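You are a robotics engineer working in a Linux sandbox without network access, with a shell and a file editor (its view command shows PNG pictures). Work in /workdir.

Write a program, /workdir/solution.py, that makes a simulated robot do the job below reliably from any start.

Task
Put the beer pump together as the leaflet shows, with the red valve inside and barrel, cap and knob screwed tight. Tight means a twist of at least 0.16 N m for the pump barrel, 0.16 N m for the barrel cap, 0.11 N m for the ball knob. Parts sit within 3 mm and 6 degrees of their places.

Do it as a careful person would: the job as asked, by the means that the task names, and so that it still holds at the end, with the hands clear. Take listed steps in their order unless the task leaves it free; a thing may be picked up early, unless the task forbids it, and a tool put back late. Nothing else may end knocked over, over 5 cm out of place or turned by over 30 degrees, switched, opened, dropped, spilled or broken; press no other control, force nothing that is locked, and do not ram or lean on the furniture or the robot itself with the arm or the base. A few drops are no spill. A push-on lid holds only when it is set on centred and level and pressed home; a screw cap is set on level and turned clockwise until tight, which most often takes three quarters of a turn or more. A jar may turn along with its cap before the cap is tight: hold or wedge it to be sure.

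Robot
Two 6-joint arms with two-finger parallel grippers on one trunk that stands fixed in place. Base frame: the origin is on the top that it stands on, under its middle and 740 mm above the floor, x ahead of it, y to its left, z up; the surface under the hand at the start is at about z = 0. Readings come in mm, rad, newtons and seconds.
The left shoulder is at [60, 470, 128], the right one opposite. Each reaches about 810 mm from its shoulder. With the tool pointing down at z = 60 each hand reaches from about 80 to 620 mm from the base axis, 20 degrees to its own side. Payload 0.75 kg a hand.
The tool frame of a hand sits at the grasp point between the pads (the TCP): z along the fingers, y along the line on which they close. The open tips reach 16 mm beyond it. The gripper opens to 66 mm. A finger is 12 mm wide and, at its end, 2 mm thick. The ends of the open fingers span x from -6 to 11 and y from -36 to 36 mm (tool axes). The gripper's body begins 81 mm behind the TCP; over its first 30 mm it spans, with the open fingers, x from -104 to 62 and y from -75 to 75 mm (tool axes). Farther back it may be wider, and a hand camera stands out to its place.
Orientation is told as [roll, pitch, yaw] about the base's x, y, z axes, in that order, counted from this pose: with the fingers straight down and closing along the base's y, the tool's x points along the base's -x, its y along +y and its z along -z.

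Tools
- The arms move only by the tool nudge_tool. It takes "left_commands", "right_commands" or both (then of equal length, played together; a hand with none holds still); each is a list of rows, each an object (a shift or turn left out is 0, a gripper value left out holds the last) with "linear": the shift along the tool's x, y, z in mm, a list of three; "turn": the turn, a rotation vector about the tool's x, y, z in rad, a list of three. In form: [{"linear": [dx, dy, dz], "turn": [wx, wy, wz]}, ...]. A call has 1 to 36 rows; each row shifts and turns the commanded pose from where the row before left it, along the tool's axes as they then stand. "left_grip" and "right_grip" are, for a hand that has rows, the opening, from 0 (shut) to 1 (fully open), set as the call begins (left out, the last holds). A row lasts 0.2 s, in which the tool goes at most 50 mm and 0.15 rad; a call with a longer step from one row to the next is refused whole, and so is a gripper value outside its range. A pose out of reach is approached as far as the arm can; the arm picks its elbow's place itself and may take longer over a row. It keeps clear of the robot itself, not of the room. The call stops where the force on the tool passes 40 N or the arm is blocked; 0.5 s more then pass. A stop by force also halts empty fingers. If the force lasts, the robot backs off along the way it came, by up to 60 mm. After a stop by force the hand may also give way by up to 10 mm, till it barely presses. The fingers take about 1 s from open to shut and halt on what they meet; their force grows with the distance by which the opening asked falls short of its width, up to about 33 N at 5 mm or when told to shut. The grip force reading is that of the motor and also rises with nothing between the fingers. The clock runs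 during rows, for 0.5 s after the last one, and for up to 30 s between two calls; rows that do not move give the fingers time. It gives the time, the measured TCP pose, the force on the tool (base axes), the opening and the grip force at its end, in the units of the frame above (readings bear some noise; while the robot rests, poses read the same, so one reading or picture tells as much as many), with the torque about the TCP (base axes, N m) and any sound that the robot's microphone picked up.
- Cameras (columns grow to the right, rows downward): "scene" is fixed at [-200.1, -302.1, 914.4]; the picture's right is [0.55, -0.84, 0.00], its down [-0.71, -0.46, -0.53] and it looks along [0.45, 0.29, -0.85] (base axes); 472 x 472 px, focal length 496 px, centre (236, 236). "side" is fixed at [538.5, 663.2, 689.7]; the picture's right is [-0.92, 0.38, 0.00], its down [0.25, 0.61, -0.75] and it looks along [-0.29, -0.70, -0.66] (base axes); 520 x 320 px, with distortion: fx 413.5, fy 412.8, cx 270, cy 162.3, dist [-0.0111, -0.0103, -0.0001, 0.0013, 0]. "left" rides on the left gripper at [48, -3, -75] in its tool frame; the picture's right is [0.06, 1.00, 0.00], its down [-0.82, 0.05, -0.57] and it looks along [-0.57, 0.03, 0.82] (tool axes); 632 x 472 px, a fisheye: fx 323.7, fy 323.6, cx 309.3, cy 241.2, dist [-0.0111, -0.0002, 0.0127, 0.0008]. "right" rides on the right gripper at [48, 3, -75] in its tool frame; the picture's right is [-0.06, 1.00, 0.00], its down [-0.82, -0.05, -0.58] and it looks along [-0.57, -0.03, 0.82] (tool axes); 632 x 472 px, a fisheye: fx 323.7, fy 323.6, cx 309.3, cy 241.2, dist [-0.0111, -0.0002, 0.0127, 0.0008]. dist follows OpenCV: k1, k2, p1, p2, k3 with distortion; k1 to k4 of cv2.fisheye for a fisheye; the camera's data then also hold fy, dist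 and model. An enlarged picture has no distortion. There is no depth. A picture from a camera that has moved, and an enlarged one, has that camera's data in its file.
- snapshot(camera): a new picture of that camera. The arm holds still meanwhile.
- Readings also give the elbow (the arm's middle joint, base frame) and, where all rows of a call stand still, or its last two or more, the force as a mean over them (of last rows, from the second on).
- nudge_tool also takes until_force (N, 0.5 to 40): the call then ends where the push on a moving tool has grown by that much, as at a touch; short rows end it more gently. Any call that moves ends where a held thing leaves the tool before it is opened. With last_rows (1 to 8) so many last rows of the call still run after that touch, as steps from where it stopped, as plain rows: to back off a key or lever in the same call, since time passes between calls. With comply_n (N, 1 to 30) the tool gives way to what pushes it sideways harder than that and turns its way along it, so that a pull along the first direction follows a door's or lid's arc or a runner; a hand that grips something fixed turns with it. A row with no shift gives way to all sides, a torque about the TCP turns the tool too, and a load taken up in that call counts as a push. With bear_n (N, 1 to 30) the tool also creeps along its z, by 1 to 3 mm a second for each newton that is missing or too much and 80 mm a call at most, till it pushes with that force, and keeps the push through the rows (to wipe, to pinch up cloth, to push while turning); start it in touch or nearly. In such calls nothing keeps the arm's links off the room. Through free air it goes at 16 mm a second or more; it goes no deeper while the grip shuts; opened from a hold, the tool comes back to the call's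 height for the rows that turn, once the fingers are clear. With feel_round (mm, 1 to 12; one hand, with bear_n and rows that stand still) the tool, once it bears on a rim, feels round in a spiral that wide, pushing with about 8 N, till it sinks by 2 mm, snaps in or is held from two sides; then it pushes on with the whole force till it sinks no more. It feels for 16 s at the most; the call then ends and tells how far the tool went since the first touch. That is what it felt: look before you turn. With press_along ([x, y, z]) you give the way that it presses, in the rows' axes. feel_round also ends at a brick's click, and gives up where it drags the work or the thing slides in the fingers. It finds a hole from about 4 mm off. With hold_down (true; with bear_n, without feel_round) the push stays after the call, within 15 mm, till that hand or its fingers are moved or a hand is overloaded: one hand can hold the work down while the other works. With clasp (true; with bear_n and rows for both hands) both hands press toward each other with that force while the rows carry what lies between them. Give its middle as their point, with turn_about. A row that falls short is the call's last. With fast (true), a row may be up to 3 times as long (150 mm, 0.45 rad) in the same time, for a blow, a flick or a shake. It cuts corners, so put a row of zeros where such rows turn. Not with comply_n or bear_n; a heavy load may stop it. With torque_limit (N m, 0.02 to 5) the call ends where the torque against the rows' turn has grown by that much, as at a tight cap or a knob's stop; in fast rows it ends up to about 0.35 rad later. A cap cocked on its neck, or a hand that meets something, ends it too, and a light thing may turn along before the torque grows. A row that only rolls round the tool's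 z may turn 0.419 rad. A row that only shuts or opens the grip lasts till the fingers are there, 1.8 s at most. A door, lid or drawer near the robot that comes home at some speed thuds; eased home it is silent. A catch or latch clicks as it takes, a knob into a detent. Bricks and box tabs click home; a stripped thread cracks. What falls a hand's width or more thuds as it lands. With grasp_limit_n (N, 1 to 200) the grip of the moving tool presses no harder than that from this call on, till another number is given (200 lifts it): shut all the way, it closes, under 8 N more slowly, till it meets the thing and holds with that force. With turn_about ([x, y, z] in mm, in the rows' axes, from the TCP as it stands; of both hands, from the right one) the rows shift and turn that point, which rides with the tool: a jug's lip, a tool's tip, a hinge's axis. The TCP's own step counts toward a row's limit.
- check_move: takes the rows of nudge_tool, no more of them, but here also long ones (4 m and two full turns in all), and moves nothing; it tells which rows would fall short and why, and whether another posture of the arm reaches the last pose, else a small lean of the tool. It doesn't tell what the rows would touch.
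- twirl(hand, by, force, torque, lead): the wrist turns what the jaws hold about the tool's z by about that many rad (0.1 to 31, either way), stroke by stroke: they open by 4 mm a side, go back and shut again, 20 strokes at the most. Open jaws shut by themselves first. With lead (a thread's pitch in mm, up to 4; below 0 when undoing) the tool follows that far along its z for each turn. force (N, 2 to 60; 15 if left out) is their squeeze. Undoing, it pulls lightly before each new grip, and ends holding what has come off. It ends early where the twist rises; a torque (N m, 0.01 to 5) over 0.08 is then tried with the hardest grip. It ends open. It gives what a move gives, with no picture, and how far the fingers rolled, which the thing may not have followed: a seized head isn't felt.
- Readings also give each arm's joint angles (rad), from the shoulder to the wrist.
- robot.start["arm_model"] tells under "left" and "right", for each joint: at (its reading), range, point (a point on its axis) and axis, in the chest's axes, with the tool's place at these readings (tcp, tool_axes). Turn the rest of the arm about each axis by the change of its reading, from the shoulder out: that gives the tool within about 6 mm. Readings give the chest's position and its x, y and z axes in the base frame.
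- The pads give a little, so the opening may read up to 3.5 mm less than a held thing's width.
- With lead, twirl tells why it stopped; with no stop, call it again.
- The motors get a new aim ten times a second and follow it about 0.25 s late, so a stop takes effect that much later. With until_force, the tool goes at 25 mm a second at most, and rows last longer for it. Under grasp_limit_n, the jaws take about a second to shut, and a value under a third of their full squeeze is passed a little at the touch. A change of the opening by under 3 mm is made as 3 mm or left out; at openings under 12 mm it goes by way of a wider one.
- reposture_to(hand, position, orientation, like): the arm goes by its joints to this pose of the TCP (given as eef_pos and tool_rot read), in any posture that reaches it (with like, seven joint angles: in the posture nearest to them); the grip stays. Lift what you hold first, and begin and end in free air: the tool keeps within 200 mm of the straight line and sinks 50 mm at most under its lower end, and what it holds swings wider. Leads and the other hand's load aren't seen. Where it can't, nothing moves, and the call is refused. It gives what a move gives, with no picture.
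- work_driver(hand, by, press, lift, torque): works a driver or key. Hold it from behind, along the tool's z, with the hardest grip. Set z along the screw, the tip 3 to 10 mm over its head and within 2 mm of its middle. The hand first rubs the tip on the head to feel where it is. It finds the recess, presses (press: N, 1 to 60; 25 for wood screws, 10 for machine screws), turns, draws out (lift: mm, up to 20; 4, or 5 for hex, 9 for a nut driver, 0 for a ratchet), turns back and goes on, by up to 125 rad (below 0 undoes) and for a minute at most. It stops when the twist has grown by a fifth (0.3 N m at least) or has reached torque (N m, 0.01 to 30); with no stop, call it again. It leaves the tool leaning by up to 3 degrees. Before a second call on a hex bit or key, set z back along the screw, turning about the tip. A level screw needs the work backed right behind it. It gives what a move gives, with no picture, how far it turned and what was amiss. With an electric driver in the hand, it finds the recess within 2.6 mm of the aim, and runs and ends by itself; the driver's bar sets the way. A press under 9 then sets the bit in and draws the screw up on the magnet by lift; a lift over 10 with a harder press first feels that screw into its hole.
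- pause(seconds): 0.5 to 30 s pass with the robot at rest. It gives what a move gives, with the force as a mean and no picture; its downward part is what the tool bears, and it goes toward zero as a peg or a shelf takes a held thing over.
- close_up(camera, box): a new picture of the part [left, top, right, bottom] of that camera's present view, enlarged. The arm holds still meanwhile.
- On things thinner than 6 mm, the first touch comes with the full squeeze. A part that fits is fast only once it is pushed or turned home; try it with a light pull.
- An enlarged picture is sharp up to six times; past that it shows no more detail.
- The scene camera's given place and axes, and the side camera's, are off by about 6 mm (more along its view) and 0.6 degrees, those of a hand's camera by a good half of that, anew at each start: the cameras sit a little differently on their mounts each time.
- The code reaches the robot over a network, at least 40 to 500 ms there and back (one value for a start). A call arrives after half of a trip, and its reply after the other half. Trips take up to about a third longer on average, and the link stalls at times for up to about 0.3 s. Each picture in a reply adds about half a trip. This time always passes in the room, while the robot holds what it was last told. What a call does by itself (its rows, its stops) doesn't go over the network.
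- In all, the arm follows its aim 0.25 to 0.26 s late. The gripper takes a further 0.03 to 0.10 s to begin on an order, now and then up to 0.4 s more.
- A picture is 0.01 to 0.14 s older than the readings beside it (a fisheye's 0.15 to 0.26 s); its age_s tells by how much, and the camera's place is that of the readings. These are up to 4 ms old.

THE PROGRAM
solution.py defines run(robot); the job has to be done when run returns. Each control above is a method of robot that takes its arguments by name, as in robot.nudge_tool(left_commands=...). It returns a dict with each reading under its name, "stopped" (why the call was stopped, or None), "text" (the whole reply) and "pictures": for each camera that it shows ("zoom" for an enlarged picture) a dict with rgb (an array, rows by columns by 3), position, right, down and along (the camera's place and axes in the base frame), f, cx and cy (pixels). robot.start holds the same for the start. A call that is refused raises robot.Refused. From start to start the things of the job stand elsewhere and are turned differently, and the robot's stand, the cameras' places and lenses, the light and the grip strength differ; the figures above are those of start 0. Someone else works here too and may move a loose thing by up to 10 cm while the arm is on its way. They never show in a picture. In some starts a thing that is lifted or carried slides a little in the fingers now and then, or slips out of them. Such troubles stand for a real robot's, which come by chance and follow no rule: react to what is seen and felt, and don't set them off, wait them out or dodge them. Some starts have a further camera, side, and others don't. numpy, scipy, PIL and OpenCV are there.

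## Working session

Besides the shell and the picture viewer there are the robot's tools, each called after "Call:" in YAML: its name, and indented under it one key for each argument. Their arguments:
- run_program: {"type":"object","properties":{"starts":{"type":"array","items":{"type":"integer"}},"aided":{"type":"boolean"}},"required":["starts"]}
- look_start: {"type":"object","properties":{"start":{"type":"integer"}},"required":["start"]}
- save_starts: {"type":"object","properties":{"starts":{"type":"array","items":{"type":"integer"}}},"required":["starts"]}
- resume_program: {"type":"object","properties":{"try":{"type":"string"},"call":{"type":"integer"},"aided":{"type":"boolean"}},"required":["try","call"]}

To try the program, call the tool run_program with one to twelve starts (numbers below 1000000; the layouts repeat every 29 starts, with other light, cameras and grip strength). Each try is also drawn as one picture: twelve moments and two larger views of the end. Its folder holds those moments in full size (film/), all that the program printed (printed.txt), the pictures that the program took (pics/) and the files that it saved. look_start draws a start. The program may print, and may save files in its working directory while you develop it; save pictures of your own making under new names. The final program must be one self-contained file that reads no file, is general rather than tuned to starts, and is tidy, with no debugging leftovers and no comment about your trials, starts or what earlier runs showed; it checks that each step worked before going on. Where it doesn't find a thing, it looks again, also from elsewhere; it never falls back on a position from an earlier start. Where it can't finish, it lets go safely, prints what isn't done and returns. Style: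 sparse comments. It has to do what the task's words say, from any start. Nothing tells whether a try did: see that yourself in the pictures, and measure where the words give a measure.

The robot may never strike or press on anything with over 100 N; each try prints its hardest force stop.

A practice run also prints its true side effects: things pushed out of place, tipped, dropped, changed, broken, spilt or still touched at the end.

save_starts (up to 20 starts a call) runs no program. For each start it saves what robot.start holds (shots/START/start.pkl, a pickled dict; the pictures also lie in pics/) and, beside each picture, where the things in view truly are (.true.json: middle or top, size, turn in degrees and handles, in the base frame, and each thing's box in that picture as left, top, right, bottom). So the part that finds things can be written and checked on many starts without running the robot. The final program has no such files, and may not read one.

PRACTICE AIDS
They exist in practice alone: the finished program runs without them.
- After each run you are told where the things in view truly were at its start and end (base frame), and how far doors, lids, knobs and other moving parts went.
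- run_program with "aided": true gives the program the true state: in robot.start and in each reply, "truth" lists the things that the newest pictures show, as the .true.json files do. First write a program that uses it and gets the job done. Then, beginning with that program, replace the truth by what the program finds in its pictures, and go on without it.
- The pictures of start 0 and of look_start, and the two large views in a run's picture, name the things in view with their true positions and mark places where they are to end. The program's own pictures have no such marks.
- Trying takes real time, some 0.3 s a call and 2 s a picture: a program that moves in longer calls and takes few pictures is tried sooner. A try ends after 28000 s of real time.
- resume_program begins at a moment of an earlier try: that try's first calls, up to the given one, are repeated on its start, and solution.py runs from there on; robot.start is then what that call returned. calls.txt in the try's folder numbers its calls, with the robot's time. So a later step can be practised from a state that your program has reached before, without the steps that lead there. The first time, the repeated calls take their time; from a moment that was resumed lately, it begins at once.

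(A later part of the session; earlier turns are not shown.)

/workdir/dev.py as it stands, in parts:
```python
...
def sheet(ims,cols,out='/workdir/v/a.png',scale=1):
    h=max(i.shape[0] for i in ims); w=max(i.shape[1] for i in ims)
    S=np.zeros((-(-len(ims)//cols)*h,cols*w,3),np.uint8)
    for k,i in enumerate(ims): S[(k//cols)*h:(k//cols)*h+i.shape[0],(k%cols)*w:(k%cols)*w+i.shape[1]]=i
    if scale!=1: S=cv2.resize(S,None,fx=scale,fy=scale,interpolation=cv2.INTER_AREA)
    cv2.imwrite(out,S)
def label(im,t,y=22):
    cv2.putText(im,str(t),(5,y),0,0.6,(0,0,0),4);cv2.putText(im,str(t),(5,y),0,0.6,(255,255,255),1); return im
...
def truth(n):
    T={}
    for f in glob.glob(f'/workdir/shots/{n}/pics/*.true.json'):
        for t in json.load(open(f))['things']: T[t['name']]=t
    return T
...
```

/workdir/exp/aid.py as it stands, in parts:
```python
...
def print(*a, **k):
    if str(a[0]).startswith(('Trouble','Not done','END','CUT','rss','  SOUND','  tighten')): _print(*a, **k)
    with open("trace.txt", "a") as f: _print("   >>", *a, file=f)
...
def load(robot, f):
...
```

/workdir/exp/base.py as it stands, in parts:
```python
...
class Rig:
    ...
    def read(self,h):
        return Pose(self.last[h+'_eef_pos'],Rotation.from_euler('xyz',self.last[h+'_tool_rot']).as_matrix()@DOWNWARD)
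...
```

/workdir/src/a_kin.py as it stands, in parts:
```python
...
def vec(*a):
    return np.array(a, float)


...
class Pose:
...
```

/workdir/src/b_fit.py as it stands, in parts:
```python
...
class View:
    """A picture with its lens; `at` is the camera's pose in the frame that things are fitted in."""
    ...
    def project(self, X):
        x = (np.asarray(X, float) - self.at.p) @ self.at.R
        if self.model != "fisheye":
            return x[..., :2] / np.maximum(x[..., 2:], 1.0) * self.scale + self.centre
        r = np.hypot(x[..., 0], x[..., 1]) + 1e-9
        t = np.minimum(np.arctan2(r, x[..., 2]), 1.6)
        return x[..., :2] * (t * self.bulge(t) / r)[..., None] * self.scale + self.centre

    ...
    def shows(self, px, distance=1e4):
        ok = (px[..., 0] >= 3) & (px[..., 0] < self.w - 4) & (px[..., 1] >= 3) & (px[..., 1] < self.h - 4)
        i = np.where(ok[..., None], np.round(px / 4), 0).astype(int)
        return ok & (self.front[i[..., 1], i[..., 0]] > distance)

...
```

```bash
cd /workdir; ls runs | tail -15; for s in 2 5 6 7; do echo "=== $s"; grep '>>' runs/032_start$s/trace.txt | cut -c1-190 | head -120; done | head -330
```

```text
029_start0
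030_start0
031_start0
032_start1
032_start10
032_start11
032_start12
032_start18
032_start2
032_start3
032_start4
032_start5
032_start6
032_start7
032_start8
=== 2
   >> spot pump body True 0.91 1.00 [261.61  -2.9   -2.92] [0. 0. 1.]
   >> spot pump body True 0.92 1.00 [259.88  -2.59  -3.32] [ 0. -0.  1.]
   >> cal left [1. 1. 1. 1. 1.] [259.9  -0.2   0. ]
   >> spot pump body True 0.79 1.00 [270.26  -3.62  -1.28] [-0.02  0.    1.  ]
   >> cal right [1. 1. 1. 1. 1. 1. 2. 2. 3. 2.] [259.94   0.2    0.  ]
   >> spot drying block True 0.54 0.99 [263.93 241.84   0.04] [0. 0. 1.]
   >> spot check valve True 0.83 1.00 [347.64 303.5    0.11] [ 0. -0.  1.]
   >> spot pump plunger True 0.96 1.00 [191.46 115.81  -0.12] [ 0. -0.  1.]
   >> spot pump barrel True 0.74 1.00 [ 476.09 -296.52   22.68] [-0.97 -0.25 -0.03]
   >> spot barrel cap True 0.68 1.00 [ 226.24 -182.34    0.59] [ 0. -0.  1.]
   >> spot ball knob True 0.93 1.00 [ 244.74 -252.44   12.07] [ 0.97 -0.14  0.21]
   >> spot drying block True 0.30 0.77 [266.08 239.33  -0.01] [-0. -0.  1.]
   >> spot drying block True 0.56 0.87 [264.66 239.13   0.06] [-0.  0.  1.]
   >> found [('body', [260.0, 0.0, 42.0]), ('block', [265.0, 239.0, 9.0]), ('valve', [348.0, 303.0, 12.0]), ('barrel', [413.0, -312.0, 21.0]), ('plunger', [192.0, 115.0, 88.0]), ('cap', [226
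   >> == ck stand call 71 pics 30 cpu 159
   >> stand left [ 70. 180.   0.] 0.4011759460676816 0
   >> inspect pump body 0.88 1.00 [-0.09 -0.    0.46]
   >> close left pump body width 47.2 [-0.34 -0.11  0.52]
   >> held pump body ['0.88', '0.88', '0.88', '0.87', '0.87'] [-0.63  0.1  -0.73] [ 0. -0.  0.]
   >> place pump body [-0.64 -0.3   1.42]
   >> cal left [1. 2. 1. 1. 2. 1. 2. 2. 3. 2. 2. 1. 2. 2.] [ 70.42 179.61   0.  ]
   >> cal right [2. 2. 1. 1. 2. 2. 3. 3. 2. 2. 2. 1. 2. 2. 1. 2. 2.] [ 69.61 179.78   0.  ]
   >> == ck valve call 119 pics 40 cpu 210
   >> inspect check valve 0.95 1.00 [ 0.33 -0.7   0.52]
   >> close left check valve width 19.6 [0.93 0.48 2.47]
   >> held check valve ['0.97', '0.98', '0.97', '0.10', '0.97'] [ 0.16  0.01 -1.08] [-0.01  0.    0.  ]
   >> line up 0.99 0.57 [0.01 0.19 0.16]
   >>   lower 6 4.1 [ 0.07 -0.37]
   >>   lower -2 4.1 [ 0.07 -0.38]
   >> measure check valve 0.85 1.00 [ 0.72 -0.21  0.13] [0. 0.]
   >> The check valve is in place.
   >> == ck barrel call 150 pics 43 cpu 213
   >> shift pump barrel right slant 1.32 75 [260.   0.   0.] 1.0
   >> inspect pump barrel 0.87 0.91 [-1.85  0.32  0.94]
   >> close right pump barrel width 35.5 [-0.92  0.95  0.04]
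   >> held pump barrel ['0.89', '0.89', '0.43', '0.38', '0.89'] [ 1.51  0.24 -3.6 ] [-0.   -0.    0.01]
   >> place pump barrel [-0.72  1.3   1.47]
   >> inspect pump barrel 0.77 1.00 [-1.73  0.46  0.31]
   >> close left pump barrel width 37.4 [-0.34  0.39  0.34]
   >> held pump barrel ['0.74', '0.77', '0.64', '0.45', '0.73'] [-0.41 -0.59 -1.98] [0.01 0.   0.  ]
   >> line up 0.84 0.41 [-0.34 -0.32  0.09]
   >>   lower 16 14.9 [ 0.02 -0.18]
   >>   lower 2.5 7.4 [ 1.27 -0.16]
   >> == ck barrel_on call 203 pics 47 cpu 224
   >> close right pump body width 15.8 [ 0.05 -1.18 -0.16]
   >>   stroke 5.5 rise 0.4 twist 0.11 False [0.42 0.02]
   >>   stroke 11.1 rise -7.4 twist 0.12 False [ 0.81 -1.08]
   >>   stroke 16.7 rise -15.9 twist 0.11 False [ 1.47 -1.36]
   >>   stroke 19.0 rise -24.6 twist -0.30 True [-0.15  1.53]
   >>   tighten [0.09 0.33 0.39]
   >> measure pump barrel 0.92 0.87 [ 1.5  -0.12  1.71] [0. 0.]
   >> The pump barrel is in place.
   >> == ck plunger call 292 pics 48 cpu 227
   >> inspect pump plunger 0.91 1.00 [-0.57  1.39  0.11]
   >> close left pump plunger width 6.8 [0.41 0.01 0.57]
   >> held pump plunger ['0.83', '0.83', '0.76', '0.72', '0.85'] [ 1.38 -0.02 -2.08] [-0.03 -0.    0.  ]
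   >> line up 0.47 0.55 [0.21 1.84 0.02]
   >>   lower 101 100.7 [-1.92  0.16]
   >>   lower 9 9.7 [ 0.15 -0.72]
   >>   lower -2 1.7 [-2.2  -0.34]
   >> measure pump plunger 0.87 1.00 [ 0.73 -0.21 -1.71] [ 0.   -0.01]
   >> The pump plunger is in place.
   >> == ck cap call 331 pics 51 cpu 230
   >> shift barrel cap right slant -0.12 9 [200. -60.   0.] 1.0
   >> inspect barrel cap 0.53 1.00 [0.43 1.97 1.36]
   >> close right barrel cap width 47.0 [0.28 0.15 0.65]
   >> held barrel cap ['0.88', '0.82', '0.86', '0.30', '0.87'] [-0.33  0.19 -2.48] [ 0.01 -0.    0.  ]
   >> place barrel cap [-0.1   0.31  1.74]
   >> inspect barrel cap 0.69 1.00 [-0.17 -2.51  1.25]
   >> close left barrel cap width 45.5 [ 0.82 -0.79  1.1 ]
   >> held barrel cap ['0.88', '0.85', '0.83', '0.26', '0.88'] [ 1.2  -0.08 -1.45] [-0.  0.  0.]
   >> line up 0.41 0.49 [-0.41 -1.65  0.08]
   >> Trouble: the pump isn't where it stood.
   >> held barrel cap ['0.93', '0.94', '0.93', '0.25', '0.93'] [0.03 0.2  0.08] [ 0.01 -0.    0.  ]
   >> place barrel cap [-0.62 -0.56  1.36]
   >> cal left [2. 3. 1. 1. 2. 1. 3. 3. 2. 2. 2. 1. 3. 2. 1. 2. 2. 4. 6.] [ 69.59 181.95   0.  ]
   >> cal right [1. 3. 1. 2. 2. 2. 3. 2. 3. 2. 2. 1. 3. 2. 2. 3. 2. 4. 7. 5. 2.] [ 69.73 181.39   0.  ]
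   >> == ck cap call 396 pics 60 cpu 250
   >> inspect barrel cap 0.78 1.00 [ 0.63 -0.5   1.5 ]
   >> close left barrel cap width 45.5 [0.31 0.04 0.46]
   >> held barrel cap ['0.86', '0.86', '0.81', '0.13', '0.83'] [-1.06 -0.1  -0.99] [0.01 0.   0.  ]
   >> line up 0.46 0.64 [-0.72 -1.49  0.01]
   >>   lower 73 73.0 [-0.48  0.31]
   >>   lower 15 13.6 [ 0.37 -0.93]
   >>   lower 2 10.9 [ 1.17 -0.49]
   >> held barrel cap ['0.86', '0.86', '0.86', '0.23', '0.88'] [ 0.19  0.24 -1.92] [0.02 0.   0.  ]
   >> line up 0.55 0.42 [-0.09  0.29  0.05]
   >>   lower 73 74.8 [1.53 0.11]
   >>   lower 15 14.4 [2.1  0.25]
   >>   lower 2 10.7 [1.77 0.25]
   >> held barrel cap ['0.77', '0.77', '0.77', '0.73', '0.82'] [-1.77  0.29  0.31] [-0.03 -0.   -0.  ]
   >> line up 0.55 0.43 [0.27 0.07 0.01]
   >>   lower 73 73.9 [-0.84 -0.21]
   >>   lower 15 65.6 [-1.5   0.59]
   >> held barrel cap ['0.73', '0.77', '0.75', '0.18', '0.78'] [ 0.87  0.19 -0.85] [ 0.01 -0.    0.  ]
   >> line up 0.48 0.48 [-0.07 -0.21  0.06]
   >>   lower 73 73.6 [ 1.55 -0.35]
   >>   lower 15 65.6 [-0.1   0.17]
   >> held barrel cap ['0.79', '0.78', '0.76', '0.74', '0.80'] [ 0.32  0.2  -0.47] [-0.02 -0.   -0.  ]
   >> line up 0.53 0.40 [0.05 0.07 0.07]
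   >>   lower 73 74.6 [-0.15 -0.15]
   >>   lower 15 68.5 [-1.31  0.21]
   >> Trouble: the barrel cap doesn't go on.
   >> Trouble: there is no room to set the barrel cap down.
   >> Trouble: there is no room to set the barrel cap down.
   >> END calls 488 pics 66 cpu 261
   >> CUT
   >> rss 182
=== 5
   >> spot pump body True 0.90 1.00 [237.8   20.67  16.22] [ 0.06 -0.08  1.  ]
   >> spot pump body True 0.90 0.90 [258.28   3.85   5.3 ] [ 0.01 -0.01  1.  ]
   >> cal left [1. 1. 1. 1. 1.] [261.9    0.26   0.  ]
   >> spot pump body True 0.87 0.91 [242.72  23.36  17.26] [ 0.06 -0.08  0.99]
   >> cal right [1. 1. 1. 1. 1. 1. 2. 2. 3. 5.] [257.4   -2.32   0.  ]
   >> spot check valve True 0.93 1.00 [336.14 -20.82  -0.11] [-0.  0.  1.]
   >> spot pump barrel True 0.73 0.59 [ 339.68 -124.57   22.71] [ 0.84 -0.53 -0.03]
   >> spot pump plunger True 0.31 0.75 [ 361.96 -154.46   16.14] [ 0.79 -0.61 -0.07]
   >> spot barrel cap False 0.87 1.00 [ 284.71 -289.49   11.79] [ 0.48 -0.85  0.21]
   >> spot ball knob True 0.87 1.00 [ 284.81 -289.83   11.77] [ 0.48 -0.85  0.21]
   >> spot pump barrel True 0.80 0.99 [ 340.46 -125.3    22.91] [ 0.85 -0.53 -0.02]
   >> spot barrel cap True 0.60 1.00 [ 164.8  -183.75    0.39] [-0. -0.  1.]
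   >> spot drying block True 0.30 0.73 [277.19 247.04   0.  ] [ 0. -0.  1.]
   >> spot drying block True 0.51 1.00 [264.96 236.04  -0.03] [-0. -0.  1.]
   >> spot pump plunger True 0.94 0.92 [149.27 286.71  -0.17] [ 0. -0.  1.]
   >> spot drying block True 0.41 1.00 [263.33 236.72   0.02] [0. 0. 1.]
   >> spot drying block True 0.51 0.85 [264.78 236.76  -0.01] [-0.  0.  1.]
   >> spot drying block True 0.20 1.00 [ 616.32 -423.44   -0.01] [-0. -0.  1.]
   >> spot drying block True 0.24 0.93 [263.13 235.91  -0.01] [0. 0. 1.]
   >> found [('body', [257.0, -2.0, 42.0]), ('block', None), ('valve', [336.0, -21.0, 12.0]), ('barrel', [396.0, -159.0, 21.0]), ('plunger', [150.0, 287.0, 88.0]), ('cap', [165.0, -184.0, 12
   >> == ck stand call 94 pics 41 cpu 206
   >> stand left [230. 140.   0.] 0.3925164927996153 0
   >> inspect pump body 0.93 1.00 [ 0.07 -0.16  0.43]
   >> close left pump body width 47.5 [-0.57  0.13 -1.25]
   >> held pump body ['0.95', '0.95', '0.96', '0.97', '0.95'] [-0.82  0.13 -1.34] [ 0.   -0.01  0.  ]
   >> place pump body [ 2.9  -0.17  0.71]
   >> spot pump body True 0.35 0.91 [249.74 125.28  -0.2 ] [ 0. -0.  1.]
   >> Trouble: the left camera doesn't make out the pump body.
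   >> spot drying block True 0.53 1.00 [277.22 253.33   0.03] [0. 0. 1.]
   >> spot drying block True 0.51 0.91 [276.67 253.44  -0.03] [-0.  0.  1.]
   >> spot drying block True 0.56 1.00 [276.85 253.1    0.1 ] [ 0. -0.  1.]
   >> found [('body', [233.0, 140.0, 42.0]), ('block', [277.0, 253.0, 9.0]), ('valve', [336.0, -21.0, 12.0]), ('barrel', [396.0, -159.0, 21.0]), ('plunger', [150.0, 287.0, 88.0]), ('cap', [1
   >> == ck stand call 204 pics 75 cpu 307
   >> stand left [170. 100.   0.] 0.7946184270587091 0
   >> inspect pump body 0.12 1.00 [ 2.59  0.94 -0.04]
   >> spot pump body True 0.18 0.70 [ 558.61 -454.43    0.01] [-0. -0.  1.]
   >> spot pump body True 0.25 0.81 [255.87 160.    -0.07] [-0. -0.  1.]
   >> spot pump body True 0.29 0.80 [252.61 154.09  -0.03] [-0.  0.  1.]
   >> spot pump body True 0.34 1.00 [249.46 131.83  -0.04] [-0. -0.  1.]
   >> Trouble: the pump body can't be found.
   >> spot pump body True 0.00 0.00 [258.23  -1.77   0.  ] [0. 0. 1.]
   >> spot pump body True 0.30 1.00 [242.96 141.97   0.02] [ 0. -0.  1.]
   >> spot pump body True 0.50 0.55 [254.71 159.15   0.09] [-0.  0.  1.]
   >> spot pump body True 0.28 0.98 [241.63 133.59  -0.13] [-0. -0.  1.]
   >> Trouble: the pump body can't be found.
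   >> spot pump body True 0.01 0.43 [259.   -0.5   0. ] [0. 0. 1.]
   >> spot pump body True 0.30 0.91 [251.49 143.95  -0.04] [ 0. -0.  1.]
   >> spot pump body True 0.32 1.00 [255.88 157.09   0.06] [-0. -0.  1.]
   >> spot pump body True 0.25 0.65 [254.47 147.59   0.02] [-0. -0.  1.]
   >> spot pump body True 0.33 0.92 [241.1  142.11   0.  ] [ 0. -0.  1.]
   >> spot pump body True 0.24 0.96 [251.01 143.55   0.07] [ 0. -0.  1.]
   >> Trouble: the pump body can't be found.
   >> END calls 461 pics 157 cpu 730
   >> CUT
   >> rss 187
=== 6
   >> spot pump body True 0.88 1.00 [324.71  80.95 -11.87] [-0.02 -0.09  1.  ]
   >> spot pump body True 0.94 1.00 [331.96  80.96  -8.04] [-0.04 -0.09  1.  ]
   >> cal left [2. 1. 1. 2. 2.] [323.13  46.57   0.  ]
   >> spot pump body True 0.87 0.96 [292.77  48.58  -6.85] [ 0.08 -0.04  1.  ]
   >> spot pump body True 0.24 1.00 [455.79 274.68   8.18] [-0.03 -0.04  1.  ]
   >> spot pump body True 0.20 1.00 [232.32  96.19  -5.64] [-0.   -0.09  1.  ]
   >> spot pump body True 0.29 1.00 [305.06 196.75 -17.63] [0.   0.01 1.  ]
   >> spot pump body True 0.35 0.51 [470.    25.03 -10.35] [ 0.08 -0.03  1.  ]
   >> Trouble: the right camera doesn't make out the pump body.
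   >> cal left [  4.   1.   2.   2.   2. 834.   3.   5.   3.   2.   3.] [336.23  52.97   0.  ]
   >> spot pump body True 0.28 1.00 [451.16 163.18   1.5 ] [ 0.02 -0.16  0.99]
   >> spot pump body True 0.28 0.66 [450.61 -11.01 -21.25] [0.01 0.08 1.  ]
   >> Trouble: the right arm doesn't get there.
   >> cal left [  3.   2.   2.   2.   2. 835.   2.   7.   2.   3.   3.   3.   2.   6.   2.   3.] [335.25  52.87   0.  ]
   >> Trouble: the right arm doesn't get there.
   >> cal left [  3.   2.   2.   1.   2. 834.   2.   5.   3.   3.   3.   4.   2.   7.   2.   3.   1.   2.   4.   4.   4.] [335.18  52.62   0.  ]
   >> spot pump body True 0.34 1.00 [418.19  23.96 -15.24] [0.07 0.08 0.99]
   >> spot pump body True 0.53 0.89 [443.63  71.38  12.78] [ 0.16 -0.14  0.98]
   >> spot pump body True 0.34 1.00 [435.63  92.34  -3.28] [ 0.03 -0.1   0.99]
   >> Trouble: the right camera doesn't make out the pump body.
   >> END calls 230 pics 103 cpu 385
   >> CUT
   >> rss 177
=== 7
   >> spot pump body True 0.77 0.90 [259.81 -11.38   0.58] [-0.01  0.03  1.  ]
   >> spot pump body True 0.90 1.00 [256.34 -12.25   0.94] [-0.    0.03  1.  ]
   >> cal left [2. 1. 2. 1. 2.] [255.13   0.13   0.  ]
   >> spot pump body True 0.81 0.98 [252.33  13.2    7.79] [ 0.03 -0.05  1.  ]
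   >> cal right [2. 1. 2. 1. 2. 2. 1. 2. 2. 2.] [256.11   0.24   0.  ]
   >> spot drying block True 0.65 0.69 [260.13 241.1    0.09] [0. 0. 1.]
   >> spot drying block True 0.44 0.70 [260.04 255.11   0.12] [0. 0. 1.]
   >> spot check valve True 0.96 0.70 [125.08  98.03  -0.01] [ 0. -0.  1.]
   >> spot drying block True 0.51 0.48 [260.7  165.7    0.05] [-0. -0.  1.]
   >> spot pump barrel True 0.62 0.75 [ 415.62 -260.82   22.7 ] [-0.77 -0.63 -0.02]
   >> spot pump plunger True 0.97 0.86 [141.25 270.06  -0.12] [-0.  0.  1.]
   >> spot drying block True 0.44 0.78 [260.61 240.25   0.01] [-0.  0.  1.]
   >> spot barrel cap True 0.80 1.00 [88.85  4.35  0.14] [ 0. -0.  1.]
   >> spot ball knob True 0.96 1.00 [ 117.52 -167.11   12.  ] [0.09 0.97 0.21]
   >> spot drying block True 0.43 0.86 [260.91 240.22   0.01] [-0.  0.  1.]
   >> spot drying block True 0.56 1.00 [260.59 238.61   0.1 ] [-0. -0.  1.]
   >> found [('body', [256.0, 0.0, 42.0]), ('block', [261.0, 239.0, 9.0]), ('valve', [125.0, 98.0, 12.0]), ('barrel', [365.0, -302.0, 21.0]), ('plunger', [141.0, 270.0, 88.0]), ('cap', [89.0
   >> == ck stand call 88 pics 37 cpu 185
   >> stand right [ 250. -140.    0.] -0.3959511761439257 0
   >> inspect pump body 0.91 1.00 [ 0.22 -0.7   0.73]
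   >> close right pump body width 47.0 [-0.32  0.07 -0.11]
   >> held pump body ['0.95', '0.95', '0.95', '0.45', '0.95'] [-0.26  0.18 -1.88] [ 0.   -0.01  0.  ]
   >> place pump body [ 0.72 -0.    1.6 ]
   >> cal left [2. 1. 3. 1. 2. 2. 1. 2. 2. 2. 1. 1. 1. 2.] [ 250.12 -140.12    0.  ]
   >> cal right [2. 1. 3. 1. 2. 2. 1. 3. 3. 3. 1. 1. 1. 2. 2. 2. 1. 1.] [ 250.68 -140.41    0.  ]
   >> == ck valve call 142 pics 47 cpu 206
   >> inspect check valve 0.98 1.00 [ 2.43 -2.97  1.21]
   >> close right check valve width 19.4 [ 0.17 -0.45 -0.27]
   >> held check valve ['0.97', '0.95', '0.92', '0.33', '0.98'] [ 0.56 -0.08 -2.26] [-0.01 -0.    0.  ]
   >> line up 0.96 0.77 [-0.   -0.24  0.73]
   >>   lower 6 5.8 [-0.59  0.4 ]
   >>   lower -2 3.0 [-0.62  0.57]
   >> measure check valve 0.86 1.00 [0.45 0.55 0.5 ] [ 0. -0.]
   >> The check valve is in place.
   >> == ck barrel call 176 pics 50 cpu 209
   >> shift pump barrel right slant 1.32 75 [ 350. -300.    0.] 1.0
   >> inspect pump barrel 0.84 0.91 [0.11 1.27 0.4 ]
   >> close right pump barrel width 35.5 [0.12 0.82 0.36]
   >> held pump barrel ['0.88', '0.89', '0.90', '0.31', '0.86'] [ 0.32  0.16 -1.63] [-0.   -0.    0.01]
   >> place pump barrel [ 0.13 -0.4   0.49]
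   >> inspect pump barrel 0.73 1.00 [1.47 0.04 0.18]
   >> close right pump barrel width 36.2 [-0.13 -0.86  0.58]
   >> held pump barrel ['0.59', '0.59', '0.51', '0.36', '0.59'] [-0.04  0.25 -2.77] [ 0.01 -0.    0.  ]
   >> line up 0.83 0.32 [ 0.45  0.48 -0.  ]
   >>   lower 16 16.0 [-0.17 -1.43]
   >>   lower 2.5 9.0 [0.87 0.73]
   >> == ck barrel_on call 230 pics 54 cpu 221
   >> close left pump body width 15.7 [0.32 0.86 0.66]
   >>   stroke 5.6 rise 6.3 twist 0.08 False [ 0.12 -0.43]
   >>   stroke 11.1 rise 4.3 twist 0.10 False [-0.07 -1.  ]
   >>   stroke 16.7 rise 2.0 twist 0.07 False [-0.36 -1.41]
   >>   stroke 18.8 rise 1.5 twist -0.34 True [ 0.23 -1.21]
   >>   tighten [0.14 0.35 0.39]
   >> measure pump barrel 0.81 0.67 [-0.88  0.81  3.02] [ 0. -0.]
   >> Trouble: the pump barrel doesn't sit in its place.
   >> cal left [2. 1. 3. 1. 2. 2. 1. 3. 3. 3. 1. 1. 1. 2. 2. 2. 1. 1. 1. 1.] [ 250.65 -140.96    0.  ]
   >> cal right [2. 1. 3. 1. 2. 2. 1. 3. 3. 3. 1. 1. 1. 2. 2. 2. 1. 1. 1. 1. 2. 2.] [ 250.68 -140.92    0.  ]
   >> measure pump barrel 0.83 0.95 [-0.03  1.42  1.51] [ 0.   -0.01]
   >> == ck barrel call 326 pics 60 cpu 233
   >> close right pump barrel width 36.3 [ 0.09 -0.6   0.76]
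   >> == ck barrel_on call 336 pics 60 cpu 233
   >> close left pump body width 15.7 [-0.48  0.81  0.52]
   >>   stroke 0.1 rise 0.7 twist -0.22 True [-1.79  0.  ]
   >>   tighten [0.05 0.53]
   >> measure pump barrel 0.82 0.99 [-0.68  0.87  2.28] [-0.  0.]
   >> The pump barrel is in place.
   >> == ck plunger call 369 pics 61 cpu 236
   >> shift pump plunger left slant 0.00 100 [200.   0.   0.] 1.0
   >> inspect pump plunger 0.82 1.00 [1.87 0.45 0.21]
   >> close left pump plunger width 6.9 [-0.18  0.51  0.76]
   >> held pump plunger ['0.73', '0.79', '0.71', '0.60', '0.76'] [-0.44  0.01  1.31] [0.05 0.   0.  ]
   >> place pump plunger [ 1.22 -1.41 -0.05]
   >> inspect pump plunger 0.85 1.00 [-0.05 -0.42  0.18]
   >> close right pump plunger width 6.7 [ 0.12 -0.57 -0.75]
   >> held pump plunger ['0.74', '0.81', '0.62', '0.60', '0.77'] [0.32 0.06 0.72] [-0.01 -0.    0.  ]
   >> line up 0.69 0.55 [ 0.12 -0.74 -0.02]
   >>   lower 101 100.7 [-0.68 -0.96]
   >>   lower 9 10.1 [0.95 0.77]
   >>   lower -2 -1.1 [1.06 0.26]
   >> measure pump plunger 0.91 1.00 [-0.22 -0.04  0.74] [ 0. -0.]
   >> The pump plunger is in place.
   >> == ck cap call 425 pics 66 cpu 248
   >> inspect barrel cap 0.58 1.00 [ 1.48 -2.71  0.47]
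   >> close right barrel cap width 46.7 [-0.45 -0.17 -0.44]
   >> held barrel cap ['0.89', '0.89', '0.87', '0.27', '0.90'] [ 0.63 -0.23 -2.7 ] [-0.  0. -0.]
   >> line up 0.50 0.37 [1.17 1.05 0.05]
   >>   lower 73 72.6 [-1.22  0.26]
   >>   lower 15 14.8 [-1.71 -0.07]
   >>   lower 2 7.7 [-0.89 -0.51]
   >> == ck cap_on call 462 pics 68 cpu 251
   >> close left pump body width 35.0 [-1.74  1.29  0.78]
   >>   stroke 5.6 rise 6.3 twist 0.05 False [-2.02 -2.76]
   >>   stroke 11.1 rise 4.6 twist 0.03 False [-1.64  0.09]
   >>   stroke 16.7 rise 2.9 twist 0.07 False [-1.24 -0.13]
   >>   stroke 18.7 rise 2.7 twist -0.20 True [-1.67 -0.12]
   >>   tighten [0.37 0.32 0.35 0.32 0.37 0.33 0.39]
   >> measure barrel cap 0.80 0.72 [-1.2  -0.54  0.81] [ 0.   -0.01]
   >> The barrel cap is in place.
   >> == ck knob call 557 pics 69 cpu 254
   >> shift ball knob right slant 0.96 27.2 [ 110. -150.    0.] 1.0
   >> inspect ball knob 0.90 1.00 [ 0.43 -0.67  0.99]
   >> close right ball knob width 32.3 [0.41 0.77 1.44]
   >> held ball knob ['0.81', '0.81', '0.10', '0.00', '0.81'] [ 0.5  -0.73 -2.07] [ 0.    0.01 -0.  ]
   >> place ball knob [-0.22  1.17  1.24]
   >> inspect ball knob 0.99 1.00 [ 0.27 -0.5   1.2 ]
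   >> close right ball knob width 31.8 [ 0.24 -1.24 -0.95]
   >> held ball knob ['0.83', '0.83', '0.45', '0.26', '0.86'] [ 0.31 -0.05 -2.85] [-0. -0.  0.]
   >> line up 0.34 0.76 [-2.26 -0.84  0.42]
   >> Trouble: the pump isn't where it stood.
   >> held ball knob ['0.98', '0.98', '0.98', '0.43', '0.98'] [-0.05 -0.02  0.12] [-0. -0.  0.]
   >> place ball knob [0.82 0.42 1.47]
   >> cal left [2. 1. 3. 1. 2. 3. 1. 3. 3. 3. 2. 1. 2. 2. 2. 2. 1. 1. 2. 2. 2. 2. 8. 7.] [ 250.13 -140.35    0.  ]
   >> cal right [2. 1. 3. 1. 2. 3. 2. 3. 3. 3. 2. 1. 2. 2. 2. 2. 2. 1. 2. 2. 3. 2. 8. 8. 6. 7.] [ 249.69 -140.53    0.  ]
   >> == ck knob call 625 pics 78 cpu 280
   >> inspect ball knob 1.00 1.00 [-0.83 -0.03  0.91]
   >> close right ball knob width 32.3 [ 0.36  2.46 -0.77]
   >> held ball knob ['0.83', '0.80', '0.45', '0.24', '0.86'] [ 0.8  -0.16 -2.15] [-0. -0.  0.]
   >> line up 0.36 0.79 [ 0.21 -0.49  0.38]
   >> Trouble: the pump isn't where it stood.
   >> held ball knob ['0.95', '0.95', '0.95', '0.43', '0.98'] [ 0.05 -0.07 -0.01] [-0.  0. -0.]
```

```bash
cd /workdir; cat > /tmp/u1.py <<'E'
exec(open('/workdir/dev.py').read())
for n in sorted(int(os.path.basename(d)) for d in glob.glob('shots/*') if os.path.basename(d).isdigit()):
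    T=truth(n)
    if n==0: print(list(T))
    k=[k for k in T if 'block' in k or 'drying' in k]
    print(n,[(np.round(T[x]['centre']),T[x]['yaw'],T[x].get('size')) for x in k], np.round(T['beer pump body']['centre']), T['beer pump body']['yaw'], [ (x,np.round(T[x]['centre'])[:2].tolist()) for x in T if 'towel' in x or 'sponge' in x])
E
python /tmp/u1.py; ls /tmp/t*.py; cat /tmp/t6.py
```

```text
['check valve', 'pump plunger', 'pump barrel', 'barrel cap', 'ball knob', 'beer pump body', 'drying block', 'leaflet']
0 [(array([315., 295.,   9.]), -90.0, [150.0, 56.0, 18.0])] [293.  50.  42.] -90.0 []
1 [(array([265., 245.,   9.]), -90.0, [150.0, 56.0, 18.0])] [243.   0.  42.] -90.0 []
2 [(array([265., 245.,   9.]), -90.0, [150.0, 56.0, 18.0])] [243.   0.  42.] -90.0 []
3 [(array([265., 245.,   9.]), -90.0, [150.0, 56.0, 18.0])] [243.   0.  42.] -90.0 []
4 [(array([315., 195.,   9.]), -90.0, [150.0, 56.0, 18.0])] [293. -50.  42.] -90.0 [('folded tea towel', [660.0, -540.0])]
5 [(array([265., 245.,   9.]), -90.0, [150.0, 56.0, 18.0])] [243.   0.  42.] -90.0 []
6 [(array([315., 295.,   9.]), -90.0, [150.0, 56.0, 18.0])] [293.  50.  42.] -90.0 []
7 [(array([265., 245.,   9.]), -90.0, [150.0, 56.0, 18.0])] [243.   0.  42.] -90.0 []
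8 [(array([215., 295.,   9.]), -90.0, [150.0, 56.0, 18.0])] [193.  50.  42.] -90.0 []
9 [(array([315., 295.,   9.]), -90.0, [150.0, 56.0, 18.0])] [293.  50.  42.] -90.0 []
10 [(array([440., 216.,   9.]), -90.0, [150.0, 56.0, 18.0])] [293.  50.  42.] -90.0 []
11 [(array([265., 345.,   9.]), -90.0, [150.0, 56.0, 18.0])] [243. 100.  42.] -90.0 [('folded tea towel', [610.0, -390.0])]
12 [(array([315., 295.,   9.]), -90.0, [150.0, 56.0, 18.0])] [293.  50.  42.] -90.0 []
13 [(array([315., 195.,   9.]), -90.0, [150.0, 56.0, 18.0])] [293. -50.  42.] -90.0 []
14 [(array([265., 345.,   9.]), -90.0, [150.0, 56.0, 18.0])] [243. 100.  42.] -90.0 []
15 [(array([265., 345.,   9.]), -90.0, [150.0, 56.0, 18.0])] [243. 100.  42.] -90.0 [('folded tea towel', [610.0, -390.0])]
16 [(array([315., 295.,   9.]), -90.0, [150.0, 56.0, 18.0])] [293.  50.  42.] -90.0 []
17 [(array([315., 295.,   9.]), -90.0, [150.0, 56.0, 18.0])] [293.  50.  42.] -90.0 []
18 [(array([375., 289.,   9.]), -79.0, [150.0, 56.0, 18.0])] [243. 100.  42.] -90.0 []
19 [(array([315., 195.,   9.]), -90.0, [150.0, 56.0, 18.0])] [293. -50.  42.] -90.0 []
20 [(array([315., 295.,   9.]), -90.0, [150.0, 56.0, 18.0])] [293.  50.  42.] -90.0 []
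21 [(array([315., 295.,   9.]), -90.0, [150.0, 56.0, 18.0])] [293.  50.  42.] -90.0 []
22 [(array([265., 345.,   9.]), -90.0, [150.0, 56.0, 18.0])] [243. 100.  42.] -90.0 [('folded tea towel', [610.0, -390.0])]
23 [(array([315., 195.,   9.]), -90.0, [150.0, 56.0, 18.0])] [293. -50.  42.] -90.0 []
24 [(array([265., 345.,   9.]), -90.0, [150.0, 56.0, 18.0])] [243. 100.  42.] -90.0 [('folded tea towel', [610.0, -390.0])]
25 [(array([265., 345.,   9.]), -90.0, [150.0, 56.0, 18.0])] [243. 100.  42.] -90.0 []
26 [(array([265., 345.,   9.]), -90.0, [150.0, 56.0, 18.0])] [243. 100.  42.] -90.0 []
27 [(array([265., 245.,   9.]), -90.0, [150.0, 56.0, 18.0])] [243.   0.  42.] -90.0 [('folded tea towel', [610.0, -490.0])]
28 [(array([215., 195.,   9.]), -90.0, [150.0, 56.0, 18.0])] [193. -50.  42.] -90.0 []
/tmp/t.py
/tmp/t1.py
/tmp/t2.py
/tmp/t3.py
/tmp/t4.py
/tmp/t5.py
/tmp/t6.py
/tmp/tab.py
exec(open('/workdir/dev.py').read())
j=Job(Still(3))
for v in j.overviews:
    for p in j.parts: print(p.name,[x.round().tolist() for x in patches(j.unexplained(v,(p,)),p)])
print(j.arms[0].room([j.arms[0].q,j.arms[0].q]), len(j.lookouts(j.arms[0],vec(300,0,0),200,300)))
```

```bash
cd /workdir; cat > /tmp/u2.py <<'E'
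exec(open('/workdir/dev.py').read())
def recs(run):
    for f in sorted(glob.glob(f'/workdir/runs/{run}/rec*.pkl')):
        yield int(f[-7:-4]), pickle.load(open(f,'rb'))
def view_from(d):
    v=View(d['pic'],Pose(*d['at'])); v.front=d['front'].astype(float); return v
if __name__=='__main__':
  ims=[]
  for s in (1,2,3,4,5,7,8,10,11,12,18):
    T=truth(s); c=vec(*T['drying block']['centre'])
    got=0
    for k,d in recs(f'032_start{s}'):
        if k>42 or k<13: continue
        v=view_from(d)
        if v.model=='fisheye': continue
        X=c+vec((28,75,9),(-28,75,9),(28,-75,9),(-28,-75,9))
        if v.shows(v.project(X)).all():
            ims.append(label(cv2.resize(v.rgb[...,::-1].copy(),None,fx=min(470/v.w,400/v.h),fy=min(470/v.w,400/v.h)),f'{s}:{k}')); got+=1
            if got>=1: break
  sheet(ims,4)
E
python /tmp/u2.py
```

```text
(no output)
```

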